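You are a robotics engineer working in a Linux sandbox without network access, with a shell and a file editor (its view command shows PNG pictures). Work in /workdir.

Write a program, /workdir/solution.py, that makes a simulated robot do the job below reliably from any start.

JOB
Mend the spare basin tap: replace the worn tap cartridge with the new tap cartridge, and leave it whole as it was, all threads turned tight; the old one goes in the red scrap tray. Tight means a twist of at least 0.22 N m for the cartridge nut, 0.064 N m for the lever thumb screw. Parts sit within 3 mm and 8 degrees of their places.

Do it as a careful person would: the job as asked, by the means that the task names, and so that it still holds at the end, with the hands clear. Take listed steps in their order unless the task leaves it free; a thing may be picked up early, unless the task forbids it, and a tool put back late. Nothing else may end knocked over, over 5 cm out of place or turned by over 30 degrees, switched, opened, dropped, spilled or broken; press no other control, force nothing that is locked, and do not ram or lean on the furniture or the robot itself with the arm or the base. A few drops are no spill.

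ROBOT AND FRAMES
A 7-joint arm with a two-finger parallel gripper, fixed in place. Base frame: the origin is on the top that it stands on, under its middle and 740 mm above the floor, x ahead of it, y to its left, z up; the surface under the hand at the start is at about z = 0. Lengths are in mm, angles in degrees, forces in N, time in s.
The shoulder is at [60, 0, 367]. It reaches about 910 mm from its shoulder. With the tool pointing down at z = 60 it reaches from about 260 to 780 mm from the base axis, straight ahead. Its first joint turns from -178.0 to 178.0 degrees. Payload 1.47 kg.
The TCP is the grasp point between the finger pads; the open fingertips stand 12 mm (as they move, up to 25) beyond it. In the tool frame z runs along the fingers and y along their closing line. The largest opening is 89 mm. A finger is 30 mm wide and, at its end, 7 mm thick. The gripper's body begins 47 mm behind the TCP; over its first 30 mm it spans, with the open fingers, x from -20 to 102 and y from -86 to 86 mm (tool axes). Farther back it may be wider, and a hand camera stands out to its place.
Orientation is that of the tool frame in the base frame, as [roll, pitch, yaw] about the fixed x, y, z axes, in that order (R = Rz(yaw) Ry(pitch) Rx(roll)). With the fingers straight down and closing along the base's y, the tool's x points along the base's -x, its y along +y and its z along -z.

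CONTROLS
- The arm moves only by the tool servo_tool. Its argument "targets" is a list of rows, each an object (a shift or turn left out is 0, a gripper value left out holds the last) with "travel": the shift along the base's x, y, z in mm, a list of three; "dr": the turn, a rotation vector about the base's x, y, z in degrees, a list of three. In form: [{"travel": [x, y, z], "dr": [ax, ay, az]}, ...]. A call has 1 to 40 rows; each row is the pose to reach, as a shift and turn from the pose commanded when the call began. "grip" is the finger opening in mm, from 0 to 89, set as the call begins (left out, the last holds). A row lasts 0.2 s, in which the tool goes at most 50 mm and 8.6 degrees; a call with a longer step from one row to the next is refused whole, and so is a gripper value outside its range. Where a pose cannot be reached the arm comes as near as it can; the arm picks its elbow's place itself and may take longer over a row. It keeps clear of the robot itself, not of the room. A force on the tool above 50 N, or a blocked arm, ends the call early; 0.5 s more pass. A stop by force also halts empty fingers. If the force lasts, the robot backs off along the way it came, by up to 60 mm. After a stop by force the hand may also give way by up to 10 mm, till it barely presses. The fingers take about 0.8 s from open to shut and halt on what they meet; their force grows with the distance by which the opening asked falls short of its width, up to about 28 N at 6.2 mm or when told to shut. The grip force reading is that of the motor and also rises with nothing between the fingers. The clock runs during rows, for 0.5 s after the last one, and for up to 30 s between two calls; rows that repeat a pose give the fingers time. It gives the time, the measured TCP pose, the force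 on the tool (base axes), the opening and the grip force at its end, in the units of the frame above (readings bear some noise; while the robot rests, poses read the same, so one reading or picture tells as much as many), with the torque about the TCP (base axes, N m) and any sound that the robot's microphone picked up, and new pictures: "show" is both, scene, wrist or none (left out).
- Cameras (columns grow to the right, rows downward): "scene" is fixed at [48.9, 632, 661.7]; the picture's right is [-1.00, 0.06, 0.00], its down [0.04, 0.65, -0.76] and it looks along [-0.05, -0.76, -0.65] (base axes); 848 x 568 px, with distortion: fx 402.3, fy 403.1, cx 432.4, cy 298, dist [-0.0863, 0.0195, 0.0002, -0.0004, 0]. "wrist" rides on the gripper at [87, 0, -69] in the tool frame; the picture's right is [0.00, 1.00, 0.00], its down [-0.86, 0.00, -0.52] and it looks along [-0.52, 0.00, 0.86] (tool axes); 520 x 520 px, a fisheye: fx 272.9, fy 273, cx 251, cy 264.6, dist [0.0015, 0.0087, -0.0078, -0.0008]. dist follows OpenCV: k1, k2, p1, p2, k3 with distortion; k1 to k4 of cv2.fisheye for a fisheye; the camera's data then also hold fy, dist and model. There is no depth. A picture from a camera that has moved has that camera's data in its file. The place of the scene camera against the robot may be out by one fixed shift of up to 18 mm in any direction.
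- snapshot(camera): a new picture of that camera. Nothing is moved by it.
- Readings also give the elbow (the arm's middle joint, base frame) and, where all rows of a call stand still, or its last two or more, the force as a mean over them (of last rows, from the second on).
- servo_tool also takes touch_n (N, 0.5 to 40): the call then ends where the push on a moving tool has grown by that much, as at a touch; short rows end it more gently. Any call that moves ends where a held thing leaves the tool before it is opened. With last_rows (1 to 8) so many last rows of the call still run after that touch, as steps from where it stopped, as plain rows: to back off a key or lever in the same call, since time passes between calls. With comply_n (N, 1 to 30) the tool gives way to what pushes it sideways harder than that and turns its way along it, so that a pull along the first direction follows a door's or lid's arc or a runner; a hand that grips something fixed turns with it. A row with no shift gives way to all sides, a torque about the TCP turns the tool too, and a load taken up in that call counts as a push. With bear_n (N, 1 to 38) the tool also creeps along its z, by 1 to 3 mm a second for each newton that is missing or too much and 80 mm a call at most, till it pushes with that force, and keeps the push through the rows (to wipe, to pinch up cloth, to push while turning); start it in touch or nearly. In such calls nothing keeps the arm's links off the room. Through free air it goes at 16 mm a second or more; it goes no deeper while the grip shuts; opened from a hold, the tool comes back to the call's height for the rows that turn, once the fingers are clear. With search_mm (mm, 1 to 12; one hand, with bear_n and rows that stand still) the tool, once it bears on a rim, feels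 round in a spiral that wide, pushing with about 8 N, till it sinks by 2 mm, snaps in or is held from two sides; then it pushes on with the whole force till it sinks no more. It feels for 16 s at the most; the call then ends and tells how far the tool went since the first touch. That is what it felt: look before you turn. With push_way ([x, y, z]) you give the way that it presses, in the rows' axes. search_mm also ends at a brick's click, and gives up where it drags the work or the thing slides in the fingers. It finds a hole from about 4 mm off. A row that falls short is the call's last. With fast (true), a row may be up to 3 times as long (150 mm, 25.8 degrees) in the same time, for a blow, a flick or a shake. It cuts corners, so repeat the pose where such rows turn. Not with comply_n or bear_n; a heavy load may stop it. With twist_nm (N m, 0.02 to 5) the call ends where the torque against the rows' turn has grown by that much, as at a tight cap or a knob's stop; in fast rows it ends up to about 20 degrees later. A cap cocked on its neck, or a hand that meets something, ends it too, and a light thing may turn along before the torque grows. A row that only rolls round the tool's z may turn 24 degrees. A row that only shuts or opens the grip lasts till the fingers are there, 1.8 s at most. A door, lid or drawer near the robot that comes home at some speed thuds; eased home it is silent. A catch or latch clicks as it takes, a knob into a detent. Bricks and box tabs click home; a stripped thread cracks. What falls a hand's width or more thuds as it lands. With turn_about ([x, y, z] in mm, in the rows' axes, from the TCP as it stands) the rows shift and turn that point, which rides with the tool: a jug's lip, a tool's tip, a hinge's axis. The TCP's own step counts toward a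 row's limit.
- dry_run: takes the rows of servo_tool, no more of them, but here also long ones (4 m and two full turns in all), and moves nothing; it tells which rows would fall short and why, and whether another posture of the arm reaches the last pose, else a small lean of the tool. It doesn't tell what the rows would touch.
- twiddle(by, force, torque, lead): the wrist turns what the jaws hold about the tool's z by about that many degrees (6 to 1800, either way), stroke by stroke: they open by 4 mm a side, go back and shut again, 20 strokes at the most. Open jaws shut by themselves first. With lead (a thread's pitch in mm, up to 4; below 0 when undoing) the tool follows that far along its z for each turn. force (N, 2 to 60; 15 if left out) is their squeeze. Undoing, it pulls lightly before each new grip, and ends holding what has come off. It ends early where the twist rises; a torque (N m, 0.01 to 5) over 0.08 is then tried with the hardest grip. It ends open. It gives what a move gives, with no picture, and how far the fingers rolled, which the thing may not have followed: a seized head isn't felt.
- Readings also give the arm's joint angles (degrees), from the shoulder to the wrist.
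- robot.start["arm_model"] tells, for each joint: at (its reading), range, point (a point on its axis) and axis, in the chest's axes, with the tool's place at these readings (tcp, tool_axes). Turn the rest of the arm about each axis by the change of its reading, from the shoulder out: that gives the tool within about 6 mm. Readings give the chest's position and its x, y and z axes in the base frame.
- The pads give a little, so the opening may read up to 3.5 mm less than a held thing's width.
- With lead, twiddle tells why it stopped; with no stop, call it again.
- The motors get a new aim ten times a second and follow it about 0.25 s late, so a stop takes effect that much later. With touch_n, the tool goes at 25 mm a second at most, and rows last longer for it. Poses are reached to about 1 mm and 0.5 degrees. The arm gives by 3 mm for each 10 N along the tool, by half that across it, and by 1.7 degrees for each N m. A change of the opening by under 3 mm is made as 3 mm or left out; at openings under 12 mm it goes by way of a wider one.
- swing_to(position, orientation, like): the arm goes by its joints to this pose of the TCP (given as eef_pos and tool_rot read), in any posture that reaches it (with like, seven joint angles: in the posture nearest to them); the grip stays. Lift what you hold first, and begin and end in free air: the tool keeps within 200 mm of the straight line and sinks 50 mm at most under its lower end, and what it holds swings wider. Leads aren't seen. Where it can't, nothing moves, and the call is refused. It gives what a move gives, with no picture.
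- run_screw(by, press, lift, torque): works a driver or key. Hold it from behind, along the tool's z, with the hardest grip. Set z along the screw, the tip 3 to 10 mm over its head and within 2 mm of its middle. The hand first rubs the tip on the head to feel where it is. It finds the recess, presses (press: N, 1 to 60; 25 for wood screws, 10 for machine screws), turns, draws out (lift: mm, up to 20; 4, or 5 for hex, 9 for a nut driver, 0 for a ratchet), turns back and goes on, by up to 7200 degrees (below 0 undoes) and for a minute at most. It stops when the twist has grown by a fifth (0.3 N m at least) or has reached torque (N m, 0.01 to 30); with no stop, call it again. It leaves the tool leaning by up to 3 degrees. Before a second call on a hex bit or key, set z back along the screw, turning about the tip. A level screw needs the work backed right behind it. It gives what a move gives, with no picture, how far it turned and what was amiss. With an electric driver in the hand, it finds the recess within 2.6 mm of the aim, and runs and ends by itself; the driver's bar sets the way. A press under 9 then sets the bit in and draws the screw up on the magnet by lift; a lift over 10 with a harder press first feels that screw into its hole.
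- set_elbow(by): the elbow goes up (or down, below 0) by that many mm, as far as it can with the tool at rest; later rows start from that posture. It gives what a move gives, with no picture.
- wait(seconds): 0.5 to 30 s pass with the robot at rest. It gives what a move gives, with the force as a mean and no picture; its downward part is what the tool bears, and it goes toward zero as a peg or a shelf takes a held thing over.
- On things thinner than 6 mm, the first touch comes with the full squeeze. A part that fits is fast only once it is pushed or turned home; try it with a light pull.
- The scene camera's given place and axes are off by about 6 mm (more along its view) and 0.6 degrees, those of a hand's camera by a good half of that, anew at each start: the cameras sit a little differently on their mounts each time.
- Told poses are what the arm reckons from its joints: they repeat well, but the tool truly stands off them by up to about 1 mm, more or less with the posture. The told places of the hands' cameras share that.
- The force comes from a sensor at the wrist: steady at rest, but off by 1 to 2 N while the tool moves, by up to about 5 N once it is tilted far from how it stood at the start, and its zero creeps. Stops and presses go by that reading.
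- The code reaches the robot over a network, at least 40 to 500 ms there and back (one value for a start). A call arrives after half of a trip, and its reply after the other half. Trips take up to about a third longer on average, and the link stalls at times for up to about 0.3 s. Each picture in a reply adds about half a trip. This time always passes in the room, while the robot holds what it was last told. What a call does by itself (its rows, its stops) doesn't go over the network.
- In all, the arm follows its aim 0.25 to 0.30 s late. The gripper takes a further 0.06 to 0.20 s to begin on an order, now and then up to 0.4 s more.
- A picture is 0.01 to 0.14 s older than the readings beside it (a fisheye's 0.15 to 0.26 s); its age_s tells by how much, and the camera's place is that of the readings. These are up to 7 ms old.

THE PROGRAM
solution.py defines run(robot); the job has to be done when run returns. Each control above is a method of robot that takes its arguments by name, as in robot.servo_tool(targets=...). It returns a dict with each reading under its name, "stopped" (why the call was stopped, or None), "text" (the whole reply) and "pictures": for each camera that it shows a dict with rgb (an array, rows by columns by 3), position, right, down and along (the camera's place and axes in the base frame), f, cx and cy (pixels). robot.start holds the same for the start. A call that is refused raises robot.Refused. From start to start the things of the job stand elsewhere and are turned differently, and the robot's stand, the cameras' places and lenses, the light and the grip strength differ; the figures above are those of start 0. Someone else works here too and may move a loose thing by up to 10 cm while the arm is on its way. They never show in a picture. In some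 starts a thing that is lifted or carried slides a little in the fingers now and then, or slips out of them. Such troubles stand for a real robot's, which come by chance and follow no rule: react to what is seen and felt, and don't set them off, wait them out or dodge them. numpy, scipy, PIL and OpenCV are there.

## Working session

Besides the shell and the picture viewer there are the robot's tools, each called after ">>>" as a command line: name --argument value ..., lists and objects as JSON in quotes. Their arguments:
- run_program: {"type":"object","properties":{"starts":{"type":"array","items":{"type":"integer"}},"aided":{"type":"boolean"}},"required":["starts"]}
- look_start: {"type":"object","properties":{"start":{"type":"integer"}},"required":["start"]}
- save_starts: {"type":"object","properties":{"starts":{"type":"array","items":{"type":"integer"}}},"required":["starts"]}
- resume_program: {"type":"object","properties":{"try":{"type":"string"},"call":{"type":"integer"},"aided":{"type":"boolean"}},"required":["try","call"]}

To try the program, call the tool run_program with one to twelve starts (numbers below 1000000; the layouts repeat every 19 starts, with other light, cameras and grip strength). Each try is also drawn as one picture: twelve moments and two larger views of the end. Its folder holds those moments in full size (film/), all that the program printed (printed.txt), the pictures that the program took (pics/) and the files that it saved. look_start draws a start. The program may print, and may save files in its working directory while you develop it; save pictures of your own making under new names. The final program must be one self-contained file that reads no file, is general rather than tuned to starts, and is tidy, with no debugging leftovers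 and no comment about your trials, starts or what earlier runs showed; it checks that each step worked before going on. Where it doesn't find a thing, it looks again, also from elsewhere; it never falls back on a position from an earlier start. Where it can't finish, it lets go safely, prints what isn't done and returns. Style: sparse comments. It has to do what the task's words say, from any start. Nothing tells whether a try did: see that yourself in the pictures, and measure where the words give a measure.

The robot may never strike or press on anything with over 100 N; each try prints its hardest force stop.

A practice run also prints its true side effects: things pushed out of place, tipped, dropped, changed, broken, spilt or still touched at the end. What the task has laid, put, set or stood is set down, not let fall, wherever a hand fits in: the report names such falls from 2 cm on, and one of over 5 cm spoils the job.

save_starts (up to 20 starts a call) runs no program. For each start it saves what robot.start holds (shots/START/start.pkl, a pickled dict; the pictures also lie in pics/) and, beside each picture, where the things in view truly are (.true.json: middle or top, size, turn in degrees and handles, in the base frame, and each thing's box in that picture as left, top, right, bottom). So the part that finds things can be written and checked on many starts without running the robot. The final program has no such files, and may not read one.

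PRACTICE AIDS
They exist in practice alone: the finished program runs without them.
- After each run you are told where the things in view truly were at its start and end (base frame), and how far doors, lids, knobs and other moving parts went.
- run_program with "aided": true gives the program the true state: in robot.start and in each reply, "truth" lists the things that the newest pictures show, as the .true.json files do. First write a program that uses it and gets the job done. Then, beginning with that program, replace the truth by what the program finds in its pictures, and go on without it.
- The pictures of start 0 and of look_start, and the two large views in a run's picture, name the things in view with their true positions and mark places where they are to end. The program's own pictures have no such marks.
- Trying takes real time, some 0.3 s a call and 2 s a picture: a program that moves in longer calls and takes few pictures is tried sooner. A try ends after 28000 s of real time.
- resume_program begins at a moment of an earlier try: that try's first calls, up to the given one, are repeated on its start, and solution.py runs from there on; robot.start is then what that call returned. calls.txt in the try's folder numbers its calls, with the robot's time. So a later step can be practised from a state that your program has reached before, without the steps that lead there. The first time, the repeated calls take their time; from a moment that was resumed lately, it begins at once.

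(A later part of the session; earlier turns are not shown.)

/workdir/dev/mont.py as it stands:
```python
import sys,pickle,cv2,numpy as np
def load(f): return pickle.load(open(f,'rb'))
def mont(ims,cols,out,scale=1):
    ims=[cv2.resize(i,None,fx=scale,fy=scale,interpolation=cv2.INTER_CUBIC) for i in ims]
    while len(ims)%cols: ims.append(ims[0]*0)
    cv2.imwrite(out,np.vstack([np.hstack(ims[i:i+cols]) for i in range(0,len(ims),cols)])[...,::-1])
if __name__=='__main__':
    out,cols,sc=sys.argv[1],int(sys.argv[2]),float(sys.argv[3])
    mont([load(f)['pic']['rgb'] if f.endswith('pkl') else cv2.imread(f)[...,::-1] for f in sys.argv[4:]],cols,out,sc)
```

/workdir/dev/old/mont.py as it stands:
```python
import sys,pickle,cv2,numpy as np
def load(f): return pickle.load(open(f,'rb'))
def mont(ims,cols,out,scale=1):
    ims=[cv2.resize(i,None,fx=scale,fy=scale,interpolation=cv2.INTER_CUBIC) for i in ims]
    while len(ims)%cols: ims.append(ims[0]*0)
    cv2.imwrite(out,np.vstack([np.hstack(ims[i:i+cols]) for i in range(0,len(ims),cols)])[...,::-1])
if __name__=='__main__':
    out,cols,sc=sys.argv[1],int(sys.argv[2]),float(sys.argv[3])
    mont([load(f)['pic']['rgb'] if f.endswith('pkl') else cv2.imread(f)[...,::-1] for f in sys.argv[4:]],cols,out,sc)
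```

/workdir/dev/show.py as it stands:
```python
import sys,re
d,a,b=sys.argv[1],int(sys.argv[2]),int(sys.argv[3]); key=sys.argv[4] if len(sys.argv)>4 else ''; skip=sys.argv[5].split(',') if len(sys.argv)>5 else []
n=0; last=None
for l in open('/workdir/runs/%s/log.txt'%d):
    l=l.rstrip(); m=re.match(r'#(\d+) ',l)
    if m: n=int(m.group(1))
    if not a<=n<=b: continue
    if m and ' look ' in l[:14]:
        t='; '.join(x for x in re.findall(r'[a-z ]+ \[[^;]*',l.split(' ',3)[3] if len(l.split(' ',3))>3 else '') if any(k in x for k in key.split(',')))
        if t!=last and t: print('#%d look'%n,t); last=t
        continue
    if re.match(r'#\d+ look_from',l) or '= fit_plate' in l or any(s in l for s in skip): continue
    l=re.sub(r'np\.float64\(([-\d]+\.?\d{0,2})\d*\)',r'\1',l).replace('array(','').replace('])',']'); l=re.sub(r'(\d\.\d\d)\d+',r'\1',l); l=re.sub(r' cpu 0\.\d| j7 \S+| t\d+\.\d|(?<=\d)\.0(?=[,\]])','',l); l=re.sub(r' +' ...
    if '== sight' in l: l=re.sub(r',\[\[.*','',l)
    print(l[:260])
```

```bash
cd /workdir; for s in 55 56 57 58 60; do echo == $s; grep "TROUBLE\|DROP\|Not done" runs/017_start$s/log.txt | cut -c1-110; done; python3 dev/show.py 017_start56 68 330 "screw" "fit_pose,quality,feel_top,over_tap,release<,lift<,travel<,put_down<,touch<,park<,pick<,lower_and,free_places,== search" | sed 's/_call<//' | cut -c1-200
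```

```text
== 55
DROP lever call 261
TROUBLE fit ['lever', 0] it slipped out of the fingers call 263
TROUBLE fit ['lever', 1] it is not in sight call 308
TROUBLE fit ['lever', 2] it is not in sight call 353
TROUBLE fit ['lever', 3] it is not in sight call 398
TROUBLE fit ['lever', 4] it is not in sight call 443
TROUBLE fit ['lever', 5] it is not in sight call 488
Not done: fit the lever (it is not in sight) fit the thumb screw
== 56
DROP thumb screw call 69
TROUBLE remove ['thumb screw', 0] it slipped out of the fingers call 71
TROUBLE remove ['thumb screw', 1] it could not be stood upright call 286
TROUBLE remove ['thumb screw', 2] it could not be stood upright call 500
DROP new cartridge call 818
TROUBLE fit ['new cartridge', 0] it slipped out of the fingers call 820
DROP new cartridge call 901
TROUBLE fit ['new cartridge', 1] it slipped out of the fingers call 903
DROP cartridge nut call 1041
TROUBLE fit ['cartridge nut', 0] it slipped out of the fingers call 1043
TROUBLE fit ['cartridge nut', 1] it does not go on call 1133
== 57
DROP lever call 81
TROUBLE remove ['lever', 0] it slipped out of the fingers call 83
DROP dome call 114
TROUBLE remove ['dome', 0] it slipped out of the fingers call 116
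DROP cartridge nut call 189
TROUBLE remove ['cartridge nut', 0] it slipped out of the fingers call 191
DROP worn cartridge call 224
TROUBLE remove ['worn cartridge', 0] it slipped out of the fingers call 226
TROUBLE remove ['worn cartridge', 1] something is in the way call 279
TROUBLE remove ['worn cartridge', 2] the hand cannot get at it call 305
TROUBLE remove ['worn cartridge', 3] something is in the way call 337
TROUBLE fit ['new cartridge', 0] it does not go on call 513
== 58
DROP thumb screw call 67
TROUBLE remove ['thumb screw', 0] it slipped out of the fingers call 69
DROP dome call 229
TROUBLE remove ['dome', 0] it slipped out of the fingers call 231
TROUBLE remove ['dome', 1] it is not in sight call 276
TROUBLE remove ['dome', 2] it is not in sight call 321
TROUBLE remove ['dome', 3] it is not in sight call 366
TROUBLE remove ['dome', 4] it is not in sight call 411
TROUBLE remove ['dome', 5] it is not in sight call 456
Not done: take off the dome (it is not in sight) take off the cartridge nut put the worn cartridge in the tray
== 60
DROP lever call 83
TROUBLE remove ['lever', 0] it slipped out of the fingers call 85
TROUBLE remove ['lever', 1] it is not in sight call 172
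TROUBLE remove ['lever', 2] it is not in sight call 217
TROUBLE remove ['lever', 3] it is not in sight call 262
TROUBLE remove ['lever', 4] it is not in sight call 307
TROUBLE remove ['lever', 5] it is not in sight call 352
Not done: take off the lever (it is not in sight) take off the dome take off the cartridge nut put the worn ca
DROP thumb screw call 69
TROUBLE remove ['thumb screw',0] it slipped out of the fingers call 71
#72 withdraw p[439.4,528.5,250] r[179.9,0.2,128.9] F[-0.1,-0.1,-0.3] M[0,-0.02,0] op0.0/23.0
#74 look  screw [452,517,39] y-93 t90
#78 recover<remove p[520.2,484.3,213.4] r[-179.8,0.3,90.5] F[-0.1,0.2,-0.1] M[-0.05,-0.03,-0.01] op14.7/0.1
#79 look_from<survey p[520.6,485,219.8] r[-179.8,0.3,90.5] F[-0.3,0.2,-0.1] M[-0.06,-0.04,-0.01] op14.7/0.0
#80 look_from<survey {'grip': 89} p[522.7,485,237.6] r[-179.9,0.2,-66.4] F[-0.3,0.4,0] M[-0.06,-0.05,-0.01] op88.9/0.2
#81 look_from<survey {'grip': 89} p[522.6,484.6,239.7] r[-179.9,0.1,-89.9] F[-0.4,0.5,0.3] M[-0.11,-0.06,-0.01] op88.9/0.1
#83 look_from<survey {'grip': 89} p[522.9,484.5,240] r[-180,0.2,68.9] F[0.1,0,-0.1] M[-0.01,0.02,-0.01] op88.9/0.1
#84 look_from<survey {'grip': 89} p[523.2,485,239.7] r[-179.9,0.2,-179.9] F[-0.4,-0.1,0.3] M[0,-0.07,-0.01] op88.9/0.1
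#86 look_from<survey {'grip': 89} p[514,477.2,329.6] r[-179.9,0.1,89.9] F[-0.2,0.2,0.1] M[-0.04,-0.04,-0.01] op88.9/0.1
#88 look_from<survey {'grip': 89} p[522.8,484.8,240.2] r[-180,0.4,0.1] F[-0.1,0,0.3] M[-0.01,-0.02,0] op88.9/0.0
#90 look_from<inspect p[449.2,519,219.9] r[-179.7,0.3,-70.8] F[-0.3,0.3,-0.1] M[-0.05,-0.05,-0.01] op88.9/0.0
#92 look_from<inspect p[449.2,519.2,219.6] r[-180,0.2,49.2] F[-0.3,0.4,0.2] M[-0.07,-0.06,-0.01] op88.9/0.0
#94 look_from<inspect p[448.9,519,220.4] r[-179.9,0.3,169.4] F[-0.2,0.3,0.1] M[-0.05,-0.04,-0.01] op88.9/0.1
 == inspect ['thumb screw'] (0.21,'[454.41 511.76 22.9 ] tilt 30 axis 116 x 116.2')
 == grips ['thumb screw'] [([451.65,517.37,52.73],296.20,-30,0),([452.53,515.58,52.73],296.20,-25,5),([450.76,519.17,52.73],296.20,-35,-5)]
#97 dry_run reaches<pick every row is in reach
#106 dry_run reaches<park every row is in reach
 == put_down [] [382.62 571.15 12.01] tilt 0 axis 0 x 89.6
#114 look_from<survey p[381.5,557.4,218.8] r[-179.9,0.1,90.5] F[-0.2,0.1,0.3] M[-0.03,-0.03,0] op41.3/0.0
#115 look_from<survey {'grip': 89} p[504.2,492.9,236.1] r[-179.9,0.1,-66.7] F[-0.1,0.5,-0.1] M[-0.08,-0.02,0] op88.5/0.0
#116 look_from<survey {'grip': 89} p[522.7,483.6,238.7] r[179.8,0.1,-90.2] F[-0.3,-0.1,0] M[0,-0.04,0] op88.5/0.1
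#117 look  screw [380,565,23] y72 t90
#118 look_from<survey {'grip': 89} p[522.5,483.1,239] r[-180,0.3,68.6] F[-0.1,0,-0.3] M[-0.01,-0.01,-0.01] op88.5/0.1
#119 look_from<survey {'grip': 89} p[522.9,484,238.9] r[-180,0.2,-180] F[0.2,0.6,-0.2] M[-0.1,0.02,-0.01] op88.5/0.1
#121 look_from<survey {'grip': 89} p[513.8,475.2,328.6] r[179.9,0.1,89.9] F[0,0.6,0] M[-0.11,-0.01,-0.01] op88.5/0.0
#123 look_from<survey {'grip': 89} p[522.9,483.6,238.7] r[-180,0,-0.2] F[-0.1,0.5,-0.2] M[-0.09,-0.02,0] op88.5/0.2
#125 look_from<inspect p[379,564.9,218.5] r[-179.9,0,-63.8] F[-0.4,0.5,0.1] M[-0.09,-0.07,0] op88.5/0.0
#127 look_from<inspect p[378.8,565.1,218.7] r[179.8,0.1,56] F[0.1,0.1,0] M[-0.02,0.01,0] op88.5/0.0
#129 look_from<inspect p[379,565.5,219.4] r[180,0.3,176.1] F[0,0.1,0] M[-0.05,-0.01,-0.01] op88.5/0.2
 == inspect ['thumb screw'] (0.22,'[391.44 562.78 22.8 ] tilt 90 axis 162 x 152.7') cpu 1.0
 == grips ['thumb screw'] [([371.99,569.27,41.8 ],341.54,-5,55),([370.09,569.91,40.8 ],341.54,-10,50),([371.99,569.27,41.8 ],341.54,0,60)]
#132 dry_run reaches<pick every row is in reach
#140 dry_run reaches<park every row is in reach
 == put_down [] [387. 578.84 12.9 ] tilt 30 axis 0 x 0.4
#148 look_from<survey p[380.4,578.3,219.5] r[179.4,-54.8,0.7] F[-1.2,1.7,0.5] M[-0.18,-0.05,-0.22] op39.9/0.0
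#149 look_from<survey {'grip': 89} p[523.1,484.8,240.1] r[-180,0,-90] F[0.4,0.4,0.1] M[-0.07,0.07,0] op88.9/0.0
#150 look  screw [390,579,21] y-16 t31
#151 look_from<survey {'grip': 89} p[522.8,484.5,240.6] r[179.8,0.1,69.1] F[0.3,0.1,-0.3] M[-0.03,0.04,0] op88.9/0.1
#152 look_from<survey {'grip': 89} p[523.1,484.9,240.2] r[179.9,0.2,-179.7] F[-0.3,0.4,-0.1] M[-0.08,-0.04,0.01] op88.9/0.1
#154 look_from<survey {'grip': 89} p[514.1,476.1,329.8] r[-180,-0.1,90.1] F[0.1,0.1,0] M[-0.03,0.01,0.01] op88.9/0.1
#156 look_from<survey {'grip': 89} p[523.1,484.2,239.3] r[179.9,0.3,0] F[0,0.1,0] M[-0.03,0,0.01] op88.9/0.0
#158 look_from<inspect p[389.3,579.7,220.1] r[-179.8,0.2,-63.8] F[0.1,0,0.2] M[-0.02,0.03,0.01] op88.9/0.0
#160 look_from<inspect p[389.7,579.8,220.4] r[179.9,0,56.2] F[0,0.1,-0.3] M[-0.04,0.01,0.01] op88.9/0.1
#162 look_from<inspect p[389.2,579.5,220.1] r[180,0.1,176.4] F[0.1,0.3,0.3] M[-0.06,0.02,0] op88.9/0.0
 == inspect ['thumb screw'] (0.38,'[386.57 579.18 12.9 ] tilt 30 axis 5 x 4.9')
 == grips ['thumb screw'] [([400.77,580.39,39.73],184.87,0,30),([396.78,580.05,41.73],184.87,10,40),([398.77,580.22,41.73],184.87,5,35)]
#165 dry_run reaches<pick every row is in reach
#174 dry_run reaches<park every row is in reach
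 == put_down [] [381.87 579.51 12. ] tilt 0 axis 61 x 0.4
#181 look_from<survey p[380.4,579.1,219] r[179.8,-29.8,0.9] F[-0.8,1.1,-0.1] M[-0.16,-0.1,-0.1] op39.2/0.0
#182 look_from<survey {'grip': 89} p[523,484.8,239.7] r[179.9,0.2,-90.3] F[0,0.1,0.2] M[-0.02,0.01,0] op88.9/0.1
#183 look  screw [381,580,22] y-18 t0
#184 look_from<survey {'grip': 89} p[522.8,484.7,239.9] r[179.8,0,68.7] F[0,0.2,-0.4] M[-0.05,0.01,0] op88.9/0.1
#185 look_from<survey {'grip': 89} p[522.8,484.9,239.4] r[179.9,-0.1,-180] F[0.4,0.3,0.2] M[-0.06,0.06,0] op88.9/0.0
#187 look_from<survey {'grip': 89} p[514,476.1,329.7] r[179.8,-0.3,89.7] F[0.4,0.1,-0.1] M[-0.04,0.06,-0.01] op88.9/0.0
#189 look_from<survey {'grip': 89} p[523.2,485.3,239.6] r[179.7,-0.1,-0.3] F[0.3,0.2,-0.2] M[-0.04,0.06,0] op88.9/0.0
#191 look_from<inspect p[379.1,581.6,219.9] r[-179.9,-0.1,-63.4] F[0.3,0,-0.1] M[-0.02,0.06,0] op88.9/0.1
#193 look_from<inspect p[380,581.5,219.1] r[179.9,-0.1,56.8] F[0.2,0.4,-0.2] M[-0.09,0.03,0] op88.9/0.0
#195 look_from<inspect p[380.5,581,219] r[180,0.1,176.7] F[0.6,0.2,0.3] M[-0.05,0.09,0] op88.9/0.0
 == inspect ['thumb screw'] (0.28,'[379.85 580.97 12.33] tilt 11 axis -8 x 3.8') cpu 1.0
 == grips ['thumb screw'] [([382.16,580.63,40.61],171.70,-5,6),([384.14,580.34,40.61],171.70,-10,1),([386.12,580.06,40.61],171.70,0,11)]
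#198 dry_run reaches<pick would fall short: row 8,9 (row 8: joint 7 at its end (1 is at the shoulder); short by 0.0 mm and 87.0 degrees; another posture of the arm reaches the last pose)
#199 dry_run reaches<pick would fall short: row 8,9 (row 8: joint 7 at its end (1 is at the shoulder); short by 0.0 mm and 87.0 degrees; another posture of the arm reaches the last pose)
#200 dry_run reaches<pick would fall short: row 8,9 (row 8: joint 7 at its end (1 is at the shoulder); short by 0.0 mm and 88.0 degrees; another posture of the arm reaches the last pose)
#201 dry_run reaches<pick would fall short: row 8,9 (row 8: joint 7 at its end (1 is at the shoulder); short by 0.0 mm and 86.0 degrees; another posture of the arm reaches the last pose)
#202 dry_run reaches<pick would fall short: row 8,9 (row 8: joint 7 at its end (1 is at the shoulder); short by 0.0 mm and 89.0 degrees; another posture of the arm reaches the last pose)
#203 dry_run reaches<pick would fall short: row 8,9 (row 8: joint 7 at its end (1 is at the shoulder); short by 0.0 mm and 91.0 degrees; another posture of the arm reaches the last pose)
#204 dry_run reaches<pick would fall short: row 8,9 (row 8: joint 7 at its end (1 is at the shoulder); short by 1.0 mm and 92.0 degrees; another posture of the arm reaches the last pose)
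#205 dry_run reaches<pick would fall short: row 8,9 (row 8: joint 7 at its end (1 is at the shoulder); short by 1.0 mm and 93.0 degrees; another posture of the arm reaches the last pose)
#206 dry_run reaches<pick every row is in reach
#214 dry_run reaches<park every row is in reach
 == put_down [] [381.92 559.79 12.01] tilt 0 axis 90 x -77.7
#221 look_from<survey p[381.3,563.6,220.4] r[179.9,6,90.3] F[0.4,0.2,0.7] M[-0.03,0.05,0] op39.2/0.0
#222 look_from<survey {'grip': 89} p[498.9,498.5,237.6] r[-179.8,0.8,-60] F[0,0.6,0] M[-0.08,0.02,0] op88.5/0.1
#223 look_from<survey {'grip': 89} p[523.5,484.9,240.1] r[179.8,-0.1,-90] F[0.5,0.3,0.2] M[-0.05,0.07,-0.01] op88.5/0.1
#224 look  screw [381,564,21] y-104 t30
#225 look_from<survey {'grip': 89} p[522.8,484.9,239.5] r[-180,-0.2,68.9] F[0.2,0.5,0.1] M[-0.1,0.04,-0.01] op88.5/0.1
#226 look_from<survey {'grip': 89} p[522.7,485.3,240] r[-180,-0.2,-179.8] F[0.5,0.1,0] M[-0.03,0.06,-0.01] op88.5/0.0
#228 look_from<survey {'grip': 89} p[513.4,476.6,329.4] r[-180,-0.4,89.9] F[0.4,0.9,0] M[-0.14,0.07,0] op88.5/0.1
#230 look_from<survey {'grip': 89} p[523.1,485,239.7] r[180,0,-0.1] F[0.4,0.4,0.4] M[-0.06,0.06,0.01] op88.5/0.1
#232 look_from<inspect p[379.3,565.4,220] r[-179.8,-0.1,-63.9] F[0.3,0.5,-0.1] M[-0.08,0.04,0] op88.5/0.1
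#234 look_from<inspect p[379.3,565.6,219.8] r[179.9,-0.3,56.1] F[0.6,0.5,0.1] M[-0.07,0.09,0] op88.5/0.1
#236 look_from<inspect p[379.4,565.3,219.9] r[179.8,-0.1,176] F[0.7,0.3,0.1] M[-0.05,0.11,0] op88.5/0.0
 == inspect ['thumb screw'] (0.37,'[383.11 559.94 12.9 ] tilt 30 axis 97 x 97.0') cpu 1.0
 == grips ['thumb screw'] [([381.38,574.08,39.73],276.97,0,30),([381.38,574.08,39.73],276.97,-5,25),([382.35,566.14,42.73],276.97,-30,0)]
#239 dry_run reaches<pick every row is in reach
#247 dry_run reaches<park every row is in reach
 == put_down [] [381.87 580.31 12. ] tilt 0 axis 75 x 0.4
#254 look_from<survey p[381,580.1,219.4] r[180,-30,0.3] F[-0.7,1.1,0.1] M[-0.16,-0.11,-0.09] op39.2/0.0
#255 look_from<survey {'grip': 89} p[522.9,484.2,239.7] r[179.8,-0.3,-89.9] F[0.1,0.4,0.5] M[-0.07,0.01,0] op88.9/0.2
#256 look  screw [382,580,22] y166 t0
#257 look_from<survey {'grip': 89} p[522.7,484.6,239.4] r[179.8,-0.2,68.9] F[0.6,-0.4,-0.2] M[0.03,0.09,0] op88.9/0.1
#258 look_from<survey {'grip': 89} p[522.9,484.7,239.5] r[179.8,0.1,-179.9] F[0.1,0.1,-0.1] M[-0.01,0.01,0] op88.9/0.0
#260 look_from<survey {'grip': 89} p[513.9,476.6,329.2] r[179.8,-0.3,89.9] F[0.4,0.4,0] M[-0.07,0.06,0] op88.9/0.1
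#262 look_from<survey {'grip': 89} p[523.4,484.3,239.5] r[179.8,-0.2,0.1] F[0.7,0.3,0] M[-0.05,0.11,0] op88.9/0.0
#264 look_from<inspect p[380.6,581.9,219.7] r[179.8,0,-63.2] F[0.2,-0.2,-0.2] M[0.02,0.02,0] op88.9/0.1
#266 look_from<inspect p[380.7,581.7,219.9] r[179.7,-0.2,57.1] F[0.2,0,0.1] M[-0.01,0.04,0] op88.9/0.0
#268 look_from<inspect p[379.8,581.9,219.4] r[179.7,0,176.7] F[0.3,0.3,0.4] M[-0.07,0.05,0] op88.9/0.1
 == inspect ['thumb screw'] (0.27,'[379.63 580.65 12.36] tilt 12 axis 5 x 20.4')
 == grips ['thumb screw'] [([382.22,580.9 ,40.59],185.45,-5,7),([384.21,581.09,40.59],185.45,-10,2),([386.2 ,581.28,40.59],185.45,0,12)]
#271 dry_run reaches<pick every row is in reach
#280 dry_run reaches<park every row is in reach
 == put_down [] [382.38 569.72 12. ] tilt 0 axis 90 x 105.1
TROUBLE remove ['thumb screw',1] it could not be stood upright call 286
#287 withdraw p[382,566.5,250] r[179.6,-7,90.2] F[0.5,-0.3,-0.2] M[0.03,0.07,0] op39.2/0.1
#288 look_from<survey {'grip': 89} p[499.7,498.5,241.4] r[179.9,-1.1,-59.7] F[0.5,-0.4,-0.2] M[0.03,0.07,-0.01] op88.5/0.0
#289 look_from<survey {'grip': 89} p[522.7,485.4,239.2] r[-180,0,-89.9] F[0.5,-0.1,-0.2] M[0,0.07,-0.01] op88.5/0.2
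#290 look  screw [379,566,21] y-102 t30
#291 look_from<survey {'grip': 89} p[523.1,484.8,239.3] r[179.8,0,69.3] F[0.6,-0.1,0] M[-0.01,0.09,-0.02] op88.5/0.1
#292 look_from<survey {'grip': 89} p[522.7,485.1,239.3] r[179.9,0.2,-179.9] F[0.5,0.1,0] M[-0.02,0.07,-0.01] op88.5/0.1
#294 look_from<survey {'grip': 89} p[513.4,476.9,329.8] r[179.6,-0.1,90.1] F[0.4,-0.2,-0.1] M[0.01,0.06,-0.01] op88.5/0.1
#296 look_from<survey {'grip': 89} p[522.5,485.2,239.6] r[179.7,0.1,0.3] F[0.9,0.1,0.2] M[-0.02,0.13,0] op88.5/0.0
#298 look_from<inspect p[378.1,567.1,219.2] r[179.8,0.1,-63.4] F[0.7,0.2,-0.1] M[-0.03,0.1,-0.01] op88.5/0.0
#300 look_from<inspect p[377.6,566.8,219.7] r[179.7,-0.1,56.6] F[0,-0.3,-0.1] M[0.02,0,0] op88.5/0.0
#302 look_from<inspect p[377.4,567.1,219.8] r[179.6,0.1,176.8] F[0.4,-0.3,-0.2] M[0.03,0.06,0] op88.5/0.0
 == inspect ['thumb screw'] (0.38,'[383.56 570.62 12.9 ] tilt 30 axis -124 x -123.5') cpu 1.0
 == grips ['thumb screw'] [([375.69,558.74,39.73],-123.51,0,-30),([375.69,558.74,39.73],-123.51,5,-25),([377.9 ,562.07,41.73],-123.51,-10,-40)]
#305 dry_run reaches<pick every row is in reach
#313 dry_run reaches<park would fall short: row 4,5,6,7,8,9 (row 4: the arm is stretched; short by 1.0 mm and 4.0 degrees; no clear posture reaches the last pose from here; it does with the tool turne
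#314 dry_run reaches<park would fall short: row 5,6,7,8,9 (row 5: the arm is stretched; short by 4.0 mm and 9.0 degrees; no clear posture reaches the last pose from here; it does with the tool turned 
#315 dry_run reaches<park would fall short: row 4,5,6,7,8,9 (row 4: the arm is stretched; short by 3.0 mm and 3.0 degrees; no clear posture reaches the last pose from here; it does with the tool turne
#316 dry_run reaches<park every row is in reach
 == put_down [] [381.53 580.47 12. ] tilt 0 axis -64 x -29.6
#323 look_from<survey p[380.9,580.9,219.7] r[-180,30,150.7] F[-0.2,1,0.3] M[-0.14,-0.02,-0.06] op39.2/0.1
#324 look_from<survey {'grip': 89} p[396.3,568.7,222.5] r[179.8,26.5,123] F[0.3,1.1,0.4] M[-0.14,0.06,-0.06] op88.5/0.1 ['out of reach,approached as far as the arm can: row 5 (row 5: the arm is stretc
#325 look  screw [382,580,22] y-12 t0
#326 look_from<survey {'grip': 89} p[523.1,484.2,238.8] r[-180,-0.1,-179.7] F[0.2,-0.2,-0.5] M[0.02,0.03,0.01] op88.5/0.1
#328 look_from<survey {'grip': 89} p[513.9,476.2,329] r[-179.7,-0.1,90.1] F[0.3,-0.1,-0.3] M[0.01,0.06,-0.01] op88.5/0.1
#330 look_from<survey {'grip': 89} p[523,484.4,238.7] r[-179.8,0.2,0.2] F[0.1,-0.2,-0.1] M[0.02,0.03,0] op88.5/0.2
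```

```bash
cd /workdir; python3 dev/show.py 017_start55 263 309 "lever [" "feel_top<,over_tap,release<,look_from" | sed 's/_call<//' | cut -c1-200; python3 dev/show.py 017_start58 231 277 "dome,screw" "feel_top<,over_tap,release<,look_from" | sed 's/_call<//' | cut -c1-200;  python3 dev/show.py 017_start60 85 173 "lever [" "feel_top<,over_tap,release<,look_from" | sed 's/_call<//' | cut -c1-200
```

```text
TROUBLE fit ['lever',0] it slipped out of the fingers call 263
#264 withdraw p[640.8,-25,250.9] r[179.9,0,45.7] F[-0.1,-0.6,0.1] M[0.08,0,-0.01] op0.0/21.9
#266 look  lever [717,-104,27] y98 t39
#269 touch<feel_top {'touch_n': 2.5} p[640.9,-24.7,190.2] r[-179.8,0.1,45.2] F[-0.1,-0.2,0.5] M[0.03,0.01,0.02] op20.0/0.1
 == feel_top ['lever'] -inf
#270 recover<fit p[640.2,-24.5,200.9] r[-179.8,0.1,45.2] F[-0.5,-0.5,0.1] M[0.05,-0.05,0] op20.0/0.0
 = fit_pose (2.8,'[486.96 168.27 37.16] tilt 94 axis 137 x -132.1')
 = fit_pose (7.1,'[ 757.97 -108.35 34.13] tilt 94 axis 105 x -164.5')
 = fit_pose (9.3,'[668.03 157.79 17.04] tilt 67 axis 36 x -47.3')
 = fit_pose (7.8,'[834.47 43.93 28.93] tilt 102 axis -138 x 129.6')
 = fit_pose (6.5,'[769.78 109.84 24.21] tilt 101 axis -137 x 132.2')
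 = fit_pose (-1.1,'[751.74 -57.96 40.51] tilt 89 axis 139 x -131.3')
 = fit_pose (-0.4,'[550.83 37.99 29.96] tilt 89 axis -40 x 49.4')
 = fit_pose (9.1,'[625.48 248.91 27.59] tilt 103 axis -131 x -38.1')
 = fit_pose (10.8,'[693.91 184.59 26.96] tilt 92 axis -139 x 130.3')
 = quality 0.08
 == inspect ['lever'] (0.08,'[693.91 184.59 43.99] tilt 92 axis -139 x 130.3') cpu 4.4
 = fit_pose (10,'[600.84 277.57 18.63] tilt 90 axis -130 x -40.0')
 = quality 0.07
 == inspect ['lever'] (0.07,'[600.84 277.57 33.65] tilt 90 axis -130 x -40.0') cpu 5.0
 = fit_pose (10.3,'[843.41 39.99 20.16] tilt 87 axis -138 x 132.9')
 = quality 0.07
 == inspect ['lever'] (0.07,'[843.41 39.99 36.24] tilt 87 axis -138 x 132.9') cpu 4.5
 = fit_pose (8.2,'[ 751.47 -109.8 24.84] tilt 83 axis 104 x -165.8')
 = quality 0.06
 == inspect ['lever'] (0.06,'[ 751.47 -109.8 32.84] tilt 83 axis 104 x -165.8') cpu 4.5
TROUBLE fit ['lever',1] it is not in sight call 308
#309 withdraw p[739.2,-96,250.5] r[-180,0.1,112.3] F[-0.3,-0.5,0.2] M[0.06,-0.04,-0.01] op88.8/0.0
#231 travel<park {'grip': 0} p[447.3,170,219.2] r[179.8,0.1,45.4] F[0,0,-0.3] M[0.01,0.01,0] op0.0/22.3
TROUBLE remove ['dome',0] it slipped out of the fingers call 231
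#232 withdraw p[447.1,170.1,250] r[-179.8,-0.2,45.5] F[0.1,0.1,-0.4] M[0,0.04,0] op0.0/22.4
#234 look  dome [561,234,37] y-120 t90;  screw [565,267,21] y11 t31
#237 touch<feel_top {'touch_n': 2.5} p[604.6,82,168.7] r[180,0.1,45.3] F[0.4,0.1,-0.4] M[-0.01,0.07,0] op19.9/0.0
 == feel_top ['dome'] -inf
#238 recover<remove p[603.8,82.4,178.1] r[180,0.1,45.3] F[0.4,0.2,-0.5] M[-0.02,0.07,0] op19.9/0.0
 = fit_pose (8.5,'[538.24 213.97 34.6 ] tilt 90 axis 61 x -29.8')
 = fit_pose (4.1,'[555.44 243.37 10.84] tilt 14 axis 48 x 4.5')
 = fit_pose (-3.8,'[449.24 125.34 37.71] tilt 91 axis 53 x -41.7')
 = fit_pose (6,'[714.67 -1.74 27.3 ] tilt 83 axis -44 x -101.2')
 = fit_pose (-11.7,'[666.37 278.55 36.44] tilt 105 axis -130 x 34.2')
 = fit_pose (-9.9,'[802.38 115.27 37.81] tilt 99 axis -125 x 47.0')
 = fit_pose (7.7,'[715.57 1.44 50.2 ] tilt 115 axis 125 x -40.5')
 = fit_pose (0.7,'[652.11 113.66 53.64] tilt 87 axis -45 x -108.1')
 = fit_pose (20.3,'[542.06 245.03 35.08] tilt 90 axis -30 x -90.0')
 = quality 0.15
 == inspect ['dome'] (0,'[542.06 245.03 36. ] tilt 90 axis -30 x -26.6') cpu 1.6
 = fit_pose (1.3,'[712.07 -0.8 28.08] tilt 90 axis -42 x -134.3')
 = quality 0.00
 == inspect ['dome'] (0.00,'[712.07 -0.79 36. ] tilt 90 axis -42 x -45.0') cpu 1.6
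 = fit_pose (0.2,'[714.15 -1.27 30.49] tilt 95 axis -47 x 62.0')
 = quality 0.00
 == inspect ['dome'] (0.00,'[714.11 -1.23 36. ] tilt 90 axis -47 x -63.4') cpu 1.6
 = fit_pose (19.4,'[541.86 244.67 35.34] tilt 90 axis -29 x 0.6')
 = quality 0.15
 == inspect ['dome'] (0,'[541.86 244.67 36. ] tilt 90 axis -29 x -26.6') cpu 1.7
TROUBLE remove ['dome',1] it is not in sight call 276
#277 withdraw p[558.1,246.8,250.7] r[-179.9,0,143.6] F[0.1,-0.1,-0.4] M[0.02,0.04,0.01] op88.9/0.0
#85 travel<park {'grip': 0} p[714.5,-95.6,219.7] r[-179.7,0.2,44.6] F[-0.1,0.1,0.2] M[0,-0.02,0.01] op0.0/22.7
TROUBLE remove ['lever',0] it slipped out of the fingers call 85
#86 withdraw p[714.1,-95.2,250.7] r[179.7,-0.1,44.6] F[-0.1,0,0.3] M[0.01,-0.01,0.01] op0.0/22.3
#88 look  lever [841,-40,23] y-5 t175
#91 touch<feel_top {'touch_n': 2.5} p[640,47.5,190.1] r[179.7,-0.1,44.6] F[-0.1,-0.1,0.6] M[0.02,-0.02,0.01] op20.1/0.1
 == feel_top ['lever'] -inf
#92 recover<remove p[639.2,47.7,199.7] r[179.7,-0.1,44.6] F[0.1,-0.1,0.3] M[0.01,0.01,0.01] op20.1/0.1
 = fit_pose (20,'[838.32 -75.75 33.21] tilt 177 axis 116 x 80.3')
 = fit_pose (6.1,'[670.47 221.91 24.92] tilt 71 axis 37 x -45.8')
 = fit_pose (4.2,'[837.18 108.23 31.78] tilt 102 axis -138 x 130.5')
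 = fit_pose (-1.3,'[715.22 -23.55 34.49] tilt 104 axis 131 x 37.9')
 = fit_pose (3.3,'[745.31 157.2 20.71] tilt 80 axis 33 x -55.7')
 = fit_pose (-1.4,'[715.46 -24. 32.23] tilt 104 axis 131 x 37.9')
 = fit_pose (2.4,'[711.96 69.77 96.31] tilt 92 axis 134 x -127.6')
 = fit_pose (8.5,'[ 676.53 -198.03 27.32] tilt 110 axis 53 x 147.9')
 = fit_pose (31.9,'[839.72 -74.09 31.99] tilt 172 axis 64 x 85.4')
 = quality 0.24
 == inspect ['lever'] (0.24,'[839.72 -74.09 35.61] tilt 172 axis 64 x 85.4') cpu 4.9
 = fit_pose (14.3,'[ 654.84 -185.57 21.93] tilt 97 axis 49 x 140.4')
 = quality 0.10
 == inspect ['lever'] (0.10,'[ 654.84 -185.57 34.23] tilt 97 axis 49 x 140.4') cpu 5.4
 = fit_pose (10,'[704.56 244.2 26.4 ] tilt 95 axis -140 x 129.0')
 = quality 0.07
 == inspect ['lever'] (0.07,'[704.56 244.2 42.06] tilt 95 axis -140 x 129.0') cpu 5.1
 = fit_pose (7.7,'[833.21 111.04 35.19] tilt 103 axis -140 x 126.7')
 = quality 0.05
 == inspect ['lever'] (0.05,'[833.21 111.04 45.42] tilt 103 axis -140 x 126.7') cpu 4.9
 == search ['lever'] [ 654.84 -185.57 34.23] tilt 97 axis 49 x 140.4 cpu 56.9
#131 travel<topple {'grip': 15} p[685.8,-151,219.8] r[179.9,0,48.3] F[0,0,-0.4] M[0,-0.01,0.01] op15.3/0.0
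#132 topple<recover p[685.2,-150.2,113.6] r[179.9,0.1,48.4] F[-0.4,-0.2,-0.5] M[0.03,-0.06,0.01] op15.3/0.0
#133 touch<topple {'touch_n': 3} p[685.5,-150.6,69.1] r[179.9,0,48.4] F[0.3,-0.6,-0.1] M[0.09,0.02,0.01] op15.3/0.0
#134 topple<recover {'touch_n': 6} p[662.6,-175.6,69.2] r[179.9,0,48.4] F[0,-0.3,0] M[0.06,0,0.01] op15.3/0.1
 == topple [] None
 = fit_pose (21.4,'[838.1 -74.34 33.92] tilt 177 axis 98 x 81.0')
 = fit_pose (6.6,'[667.39 228.32 21.81] tilt 68 axis 35 x -48.5')
 = fit_pose (4.8,'[836.49 109.41 30.55] tilt 102 axis -139 x 130.5')
 = fit_pose (-1.5,'[696.58 -47.81 32.44] tilt 87 axis -144 x 126.7')
 = fit_pose (3.5,'[771.07 178.59 23.66] tilt 101 axis -137 x 131.7')
 = fit_pose (-1.6,'[715.2 -23.65 32.55] tilt 104 axis 131 x 37.4')
 = fit_pose (-1.7,'[741.33 98.31 28.43] tilt 92 axis 136 x -134.3')
 = fit_pose (30.8,'[839.8 -73.86 31.9 ] tilt 173 axis 62 x 85.4')
 = quality 0.24
 == inspect ['lever'] (0.24,'[839.8 -73.86 35.54] tilt 173 axis 62 x 85.4') cpu 4.6
 = fit_pose (7.9,'[685.92 262.53 30.72] tilt 94 axis -139 x 130.0')
 = quality 0.05
 == inspect ['lever'] (0.05,'[685.92 262.53 36.74] tilt 94 axis -139 x 130.0') cpu 5.5
 = fit_pose (5,'[827.34 118.59 29.87] tilt 99 axis -130 x -38.8')
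 = quality 0.03
 == inspect ['lever'] (0.03,'[827.34 118.59 37.21] tilt 99 axis -130 x -38.8') cpu 4.8
 = fit_pose (8.6,'[759.21 191.64 22.97] tilt 95 axis -140 x 129.4')
 = quality 0.06
 == inspect ['lever'] (0.06,'[759.21 191.64 34.58] tilt 95 axis -140 x 129.4') cpu 4.9
TROUBLE remove ['lever',1] it is not in sight call 172
#173 withdraw p[727,163.7,250.2] r[179.8,0,132.6] F[-0.2,-0.3,0.1] M[0.04,-0.03,0.01] op88.8/0.1
```

```bash
cd /workdir; python3 dev/show.py 017_start55 263 309 "lever [,screw" "feel_top<,over_tap,release<,look_from,=" | cut -c1-200; grep -n "look inspect\|look.*<inspect" runs/017_start55/log.txt | head -12 | cut -c1-40; python3 dev/mont.py /tmp/m.png 3 1 runs/017_start55/v304.pkl runs/017_start55/v306.pkl runs/017_start55/v308.pkl
```

```text
TROUBLE fit ['lever',0] it slipped out of the fingers call 263
#264 _call<withdraw p[640.8,-25,250.9] r[179.9,0,45.7] F[-0.1,-0.6,0.1] M[0.08,0,-0.01] op0.0/21.9
#266 look  lever [717,-104,27] y98 t39;  screw [531,63,22] y82 t0
#269 _call<touch<feel_top {'touch_n': 2.5} p[640.9,-24.7,190.2] r[-179.8,0.1,45.2] F[-0.1,-0.2,0.5] M[0.03,0.01,0.02] op20.0/0.1
#270 _call<recover<fit p[640.2,-24.5,200.9] r[-179.8,0.1,45.2] F[-0.5,-0.5,0.1] M[0.05,-0.05,0] op20.0/0.0
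TROUBLE fit ['lever',1] it is not in sight call 308
#309 _call<withdraw p[739.2,-96,250.5] r[-180,0.1,112.3] F[-0.3,-0.5,0.2] M[0.06,-0.04,-0.01] op88.8/0.0
370:#282 _call<look_from<inspect  t630.9
372:#284 _call<look_from<inspect  t635.9
374:#286 _call<look_from<inspect  t640.5
379:#288 _call<look_from<inspect  t650.1
380:#289 _call<look_from<inspect  t653.3
382:#291 _call<look_from<inspect  t657.8
384:#293 _call<look_from<inspect  t662.4
389:#295 _call<look_from<inspect  t672.7
390:#296 _call<look_from<inspect  t676.4
392:#298 _call<look_from<inspect  t681.2
394:#300 _call<look_from<inspect  t685.7
399:#302 _call<look_from<inspect  t695.5
```

View /tmp/m.png

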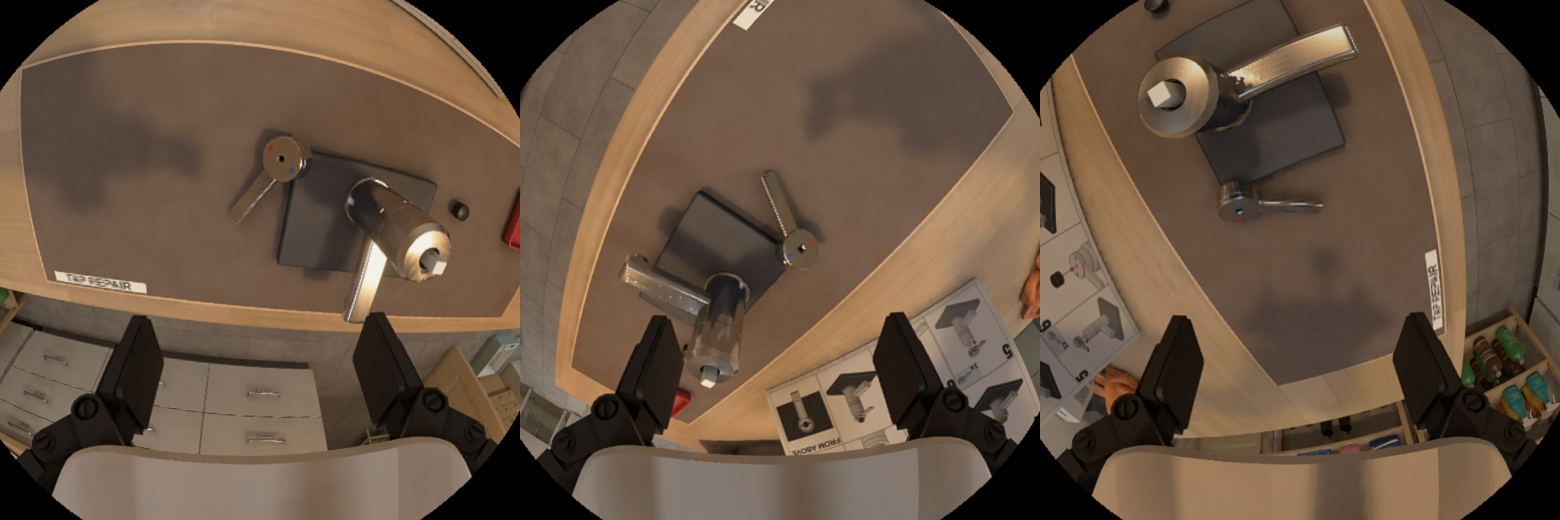

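```bash
cd /workdir; python3 dev/show.py 017_start57 224 385 "worn,tray" "fit_pose,quality,feel_top,over_tap,release<,lift<,look_from,== search" | sed 's/_call<//' | cut -c1-220
```

```text
#224 look  worn c [495,227,184] y136 t0;  red scrap tray [489,226,23] y-37 t0
 == over_tray [] Slab(middle=[493.3 ,229.39,0. ],yaw=143.59,half=(55,45.0))
DROP worn cartridge call 224
#225 travel<scrap {'grip': 17.0} p[493.3,229.5,220.3] r[-179.8,0,45.2] F[0.4,0.6,-0.2] M[-0.08,0.05,0] op16.8/0.0 ['heard: thud']
#226 travel<scrap {'grip': 0} p[493.3,229.5,220.3] r[-179.8,0,45.2] F[0,0.6,0] M[-0.09,0,0] op0.0/22.5
TROUBLE remove ['worn cartridge',0] it slipped out of the fingers call 226
#227 withdraw p[493.6,229.5,250.8] r[-179.9,-0.1,45.2] F[0,0.4,0.2] M[-0.07,-0.01,0] op0.0/22.7
#229 look  worn c [495,230,49] y134 t0;  red scrap tray [489,226,23] y-37 t0
#233 recover<remove p[639.7,-23.7,166.2] r[-180,-0.2,45.4] F[-0.1,0.3,-0.2] M[-0.04,-0.02,-0.01] op14.8/0.0
 == inspect ['worn cartridge'] (0,'[574.07 114.46 24.5 ] tilt 90 axis 62 x 45.0') cpu 1.1
 == inspect ['worn cartridge'] (0.19,'[494.75 230.57 16. ] tilt 0 axis 0 x -89.5') cpu 1.1
 == inspect ['worn cartridge'] (0.29,'[574.19 115.18 24.5 ] tilt 90 axis 61 x 45.0') cpu 1.1
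#265 pick<recover {'grip': 43.0} p[574.1,121.3,260.6] r[-180,-0.1,131.9] F[0.2,0.8,-0.2] M[-0.12,0.03,-0.01] op42.8/0.1
 == grips ['worn cartridge'] [([596.65,156.47,42.5 ],241.44,-5,-5),([596.65,156.47,42.5 ],61.44,5,5)]
#266 dry_run reaches<pick every row is in reach
#267 travel<pick p[596.9,156.2,261.3] r[179.9,4.8,61.5] F[0.3,0.7,-0.1] M[-0.1,0.06,-0.01] op42.8/0.0
#268 lower_and_clasp<pick p[596,156.2,88.2] r[179.9,4.9,61.6] F[0.5,0.4,-0.2] M[-0.09,0.07,-0.02] op42.8/0.1
#269 touch<lower_and_clasp {'touch_n': 4} p[596.4,156.3,43.7] r[179.9,4.9,61.6] F[0.4,0.5,0.2] M[-0.07,0.06,-0.01] op42.8/0.1
#270 clasp<lower_and_clasp {'grip': 0} p[596.2,156.4,43.7] r[179.9,4.9,61.6] F[0.3,0.6,0.4] M[-0.06,0.06,-0.01] op24.8/27.9
 == recover ['worn cartridge'] None cpu 15.4
 == over_tray [] Slab(middle=[493.5 ,228.89,0. ],yaw=143.43,half=(55,45.0))
#277 travel<scrap p[503.9,239.4,280.7] r[179.8,4.9,45.5] F[0.4,0.5,0.1] M[-0.07,0.05,-0.02] op24.8/27.8
#278 put_down<scrap p[504.8,240.7,112.3] r[179.8,5,45.5] F[-1.5,-0.4,11.4] M[-0.28,0.21,0] op24.8/27.7
#279 touch<put_down {'touch_n': 3} p[503.8,240.2,112.2] r[179.9,4.8,45.5] F[0.1,1.4,2.5] M[-0.12,0.01,0] op24.8/28.0 stopped in row 2: touch
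TROUBLE remove ['worn cartridge',1] something is in the way call 279
#280 park<withdraw p[503.4,239.4,280.4] r[179.9,5.3,45.5] F[0.3,0.7,-0.2] M[-0.09,0.02,-0.01] op24.8/28.0
 == free_places ['worn cartridge'] [([395.64,190.91,42.5 ],225.42),([374.97,194.37,42.5 ],255.42)]
#281 dry_run reaches<park every row is in reach
#282 travel<park p[395.7,189.7,279.9] r[180,5.3,45.5] F[0,0.4,-0.3] M[-0.06,0.01,-0.01] op24.8/27.9
#283 put_down<park p[395.4,189.9,102.6] r[179.9,5.2,45.5] F[0,0.9,0] M[-0.14,-0.02,0.01] op24.8/28.0
#284 touch<put_down {'touch_n': 3} p[396,190.2,58.7] r[179.9,5.2,45.5] F[0,0.6,0] M[-0.07,0,0] op24.8/28.2
#285 touch<put_down {'touch_n': 2} p[395.7,190.2,43] r[179.9,5.3,45.5] F[0.1,0.4,0.8] M[-0.03,0.07,-0.02] op24.8/28.3 stopped in row 9: touch
#287 put_down<park p[395.4,189.7,97.8] r[-179.8,4.9,45.6] F[0.5,0.5,-0.1] M[-0.08,0.08,-0.01] op42.4/0.0
 == put_down [] [362.71 156.72 24.5 ] tilt 90 axis 45 x 45.0
#288 withdraw p[395,190.2,250.3] r[-179.7,4.9,45.6] F[0.4,0.6,0.1] M[-0.1,0.05,-0.01] op42.4/0.2
 == inspect ['worn cartridge'] (0.30,'[361.49 156.76 24.5 ] tilt 90 axis 47 x 90.0') cpu 1.0
#305 pick<recover {'grip': 43.0} p[377.6,179.1,260.2] r[-180,-0.2,145.2] F[0.6,0.4,0.2] M[-0.05,0.08,0] op43.2/0.1
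 == grips ['worn cartridge'] []
TROUBLE remove ['worn cartridge',2] the hand cannot get at it call 305
#306 withdraw p[377.7,179.2,260.3] r[-179.9,-0.2,145.2] F[0.5,0.8,0.1] M[-0.11,0.06,-0.01] op43.2/0.1
 == inspect ['worn cartridge'] (0.29,'[361.1 156.88 24.5 ] tilt 90 axis 46 x 56.3') cpu 1.1
#323 pick<recover {'grip': 43.0} p[381.5,175.4,260.7] r[179.8,-0.1,144.5] F[0.5,0.7,-0.4] M[-0.11,0.07,-0.02] op42.8/0.0
 == grips ['worn cartridge'] [([393.62,190.82,42.5 ],226.21,-5,-5),([393.62,190.82,42.5 ],46.21,5,5)]
#324 dry_run reaches<pick every row is in reach
#325 travel<pick p[392.8,190.6,260.2] r[-179.8,4.9,46.1] F[0.1,0.5,0.1] M[-0.07,0,-0.03] op42.8/0.1
#326 lower_and_clasp<pick p[393.7,190.2,87.7] r[-179.8,5,46.2] F[0.1,0.7,-0.1] M[-0.11,0,-0.01] op42.8/0.0
#327 touch<lower_and_clasp {'touch_n': 4} p[393.3,190.8,42.7] r[-179.8,4.9,46.2] F[0.4,0.6,0.2] M[-0.09,0.05,-0.01] op42.8/0.1
#328 clasp<lower_and_clasp {'grip': 0} p[393.2,190.7,42.8] r[-179.8,4.9,46.2] F[0.2,0.9,0.2] M[-0.13,0.04,-0.01] op24.8/27.8
 == recover ['worn cartridge'] None cpu 12.1
 == over_tray [] Slab(middle=[493.22,229.75,0. ],yaw=143.43,half=(55,45.0))
#335 travel<scrap p[503.3,239.4,280.2] r[-179.9,4.5,45.4] F[0.2,0.7,-0.4] M[-0.09,0.01,-0.02] op24.8/27.7
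#336 put_down<scrap p[505,239.8,111.4] r[-179.8,4.9,45.4] F[-1.2,-0.3,10] M[-0.21,0.25,-0.02] op24.8/28.3
#337 touch<put_down {'touch_n': 3} p[504,239.8,111.3] r[-179.9,4.8,45.4] F[0.5,0.6,1.6] M[-0.12,0.05,-0.01] op24.8/27.7 stopped in row 2: touch
TROUBLE remove ['worn cartridge',3] something is in the way call 337
#338 park<withdraw p[503.1,239.5,279.5] r[-179.9,4.9,45.5] F[0.4,0.7,-0.4] M[-0.1,0.05,-0.02] op24.8/27.9
 == free_places ['worn cartridge'] [([594.59,137.81,42.5 ],225.42),([588.31,127.37,42.5 ],255.42)]
#339 dry_run reaches<park every row is in reach
#340 travel<park p[593.6,137.2,279.9] r[-179.9,4.9,45.5] F[0.6,0.7,-0.5] M[-0.1,0.08,-0.02] op24.8/27.9
#341 put_down<park p[593.9,138.1,102.6] r[179.9,4.9,45.4] F[0.4,0.5,0] M[-0.08,0.03,-0.02] op24.8/27.9
#342 touch<put_down {'touch_n': 3} p[593.3,137.5,58.6] r[-180,4.9,45.4] F[0.3,0.5,-0.3] M[-0.08,0.04,-0.01] op24.8/28.1
#343 touch<put_down {'touch_n': 2} p[594.2,137.7,42.1] r[-180,4.9,45.4] F[0.5,0.7,0.3] M[-0.13,0.04,-0.01] op24.8/27.8 stopped in row 9: touch
#345 put_down<park p[593.4,137.6,97.2] r[179.9,4.9,45.4] F[0.4,0.8,-0.2] M[-0.14,0.04,-0.01] op42.4/0.1
 == put_down [] [561.21 104.22 24.5 ] tilt 90 axis 45 x 51.3
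#346 withdraw p[593.9,137.7,250.9] r[-180,4.9,45.4] F[0.5,0.8,0] M[-0.12,0.07,-0.02] op42.4/0.0
 == inspect ['worn cartridge'] (0,'[560.69 104.99 24.5 ] tilt 90 axis 47 x 71.6')
 == inspect ['worn cartridge'] (0.18,'[494.85 230.42 16. ] tilt 0 axis 0 x 90.0') cpu 1.0
 == inspect ['worn cartridge'] (0,'[561.26 105.56 24.5 ] tilt 90 axis 47 x 45.0') cpu 1.1
#383 look  red scrap tray [489,226,23] y-37 t0
 == inspect ['worn cartridge'] (0.00,'[664.18 -97.74 39.31] tilt 98 axis 39 x -89.0') cpu 1.0
 == recover ['worn cartridge'] None cpu 13.9
 == remove ['worn cartridge'] None cpu 13.9
#385 look  worn c [495,230,49] y134 t0;  red scrap tray [489,226,23] y-37 t0
```

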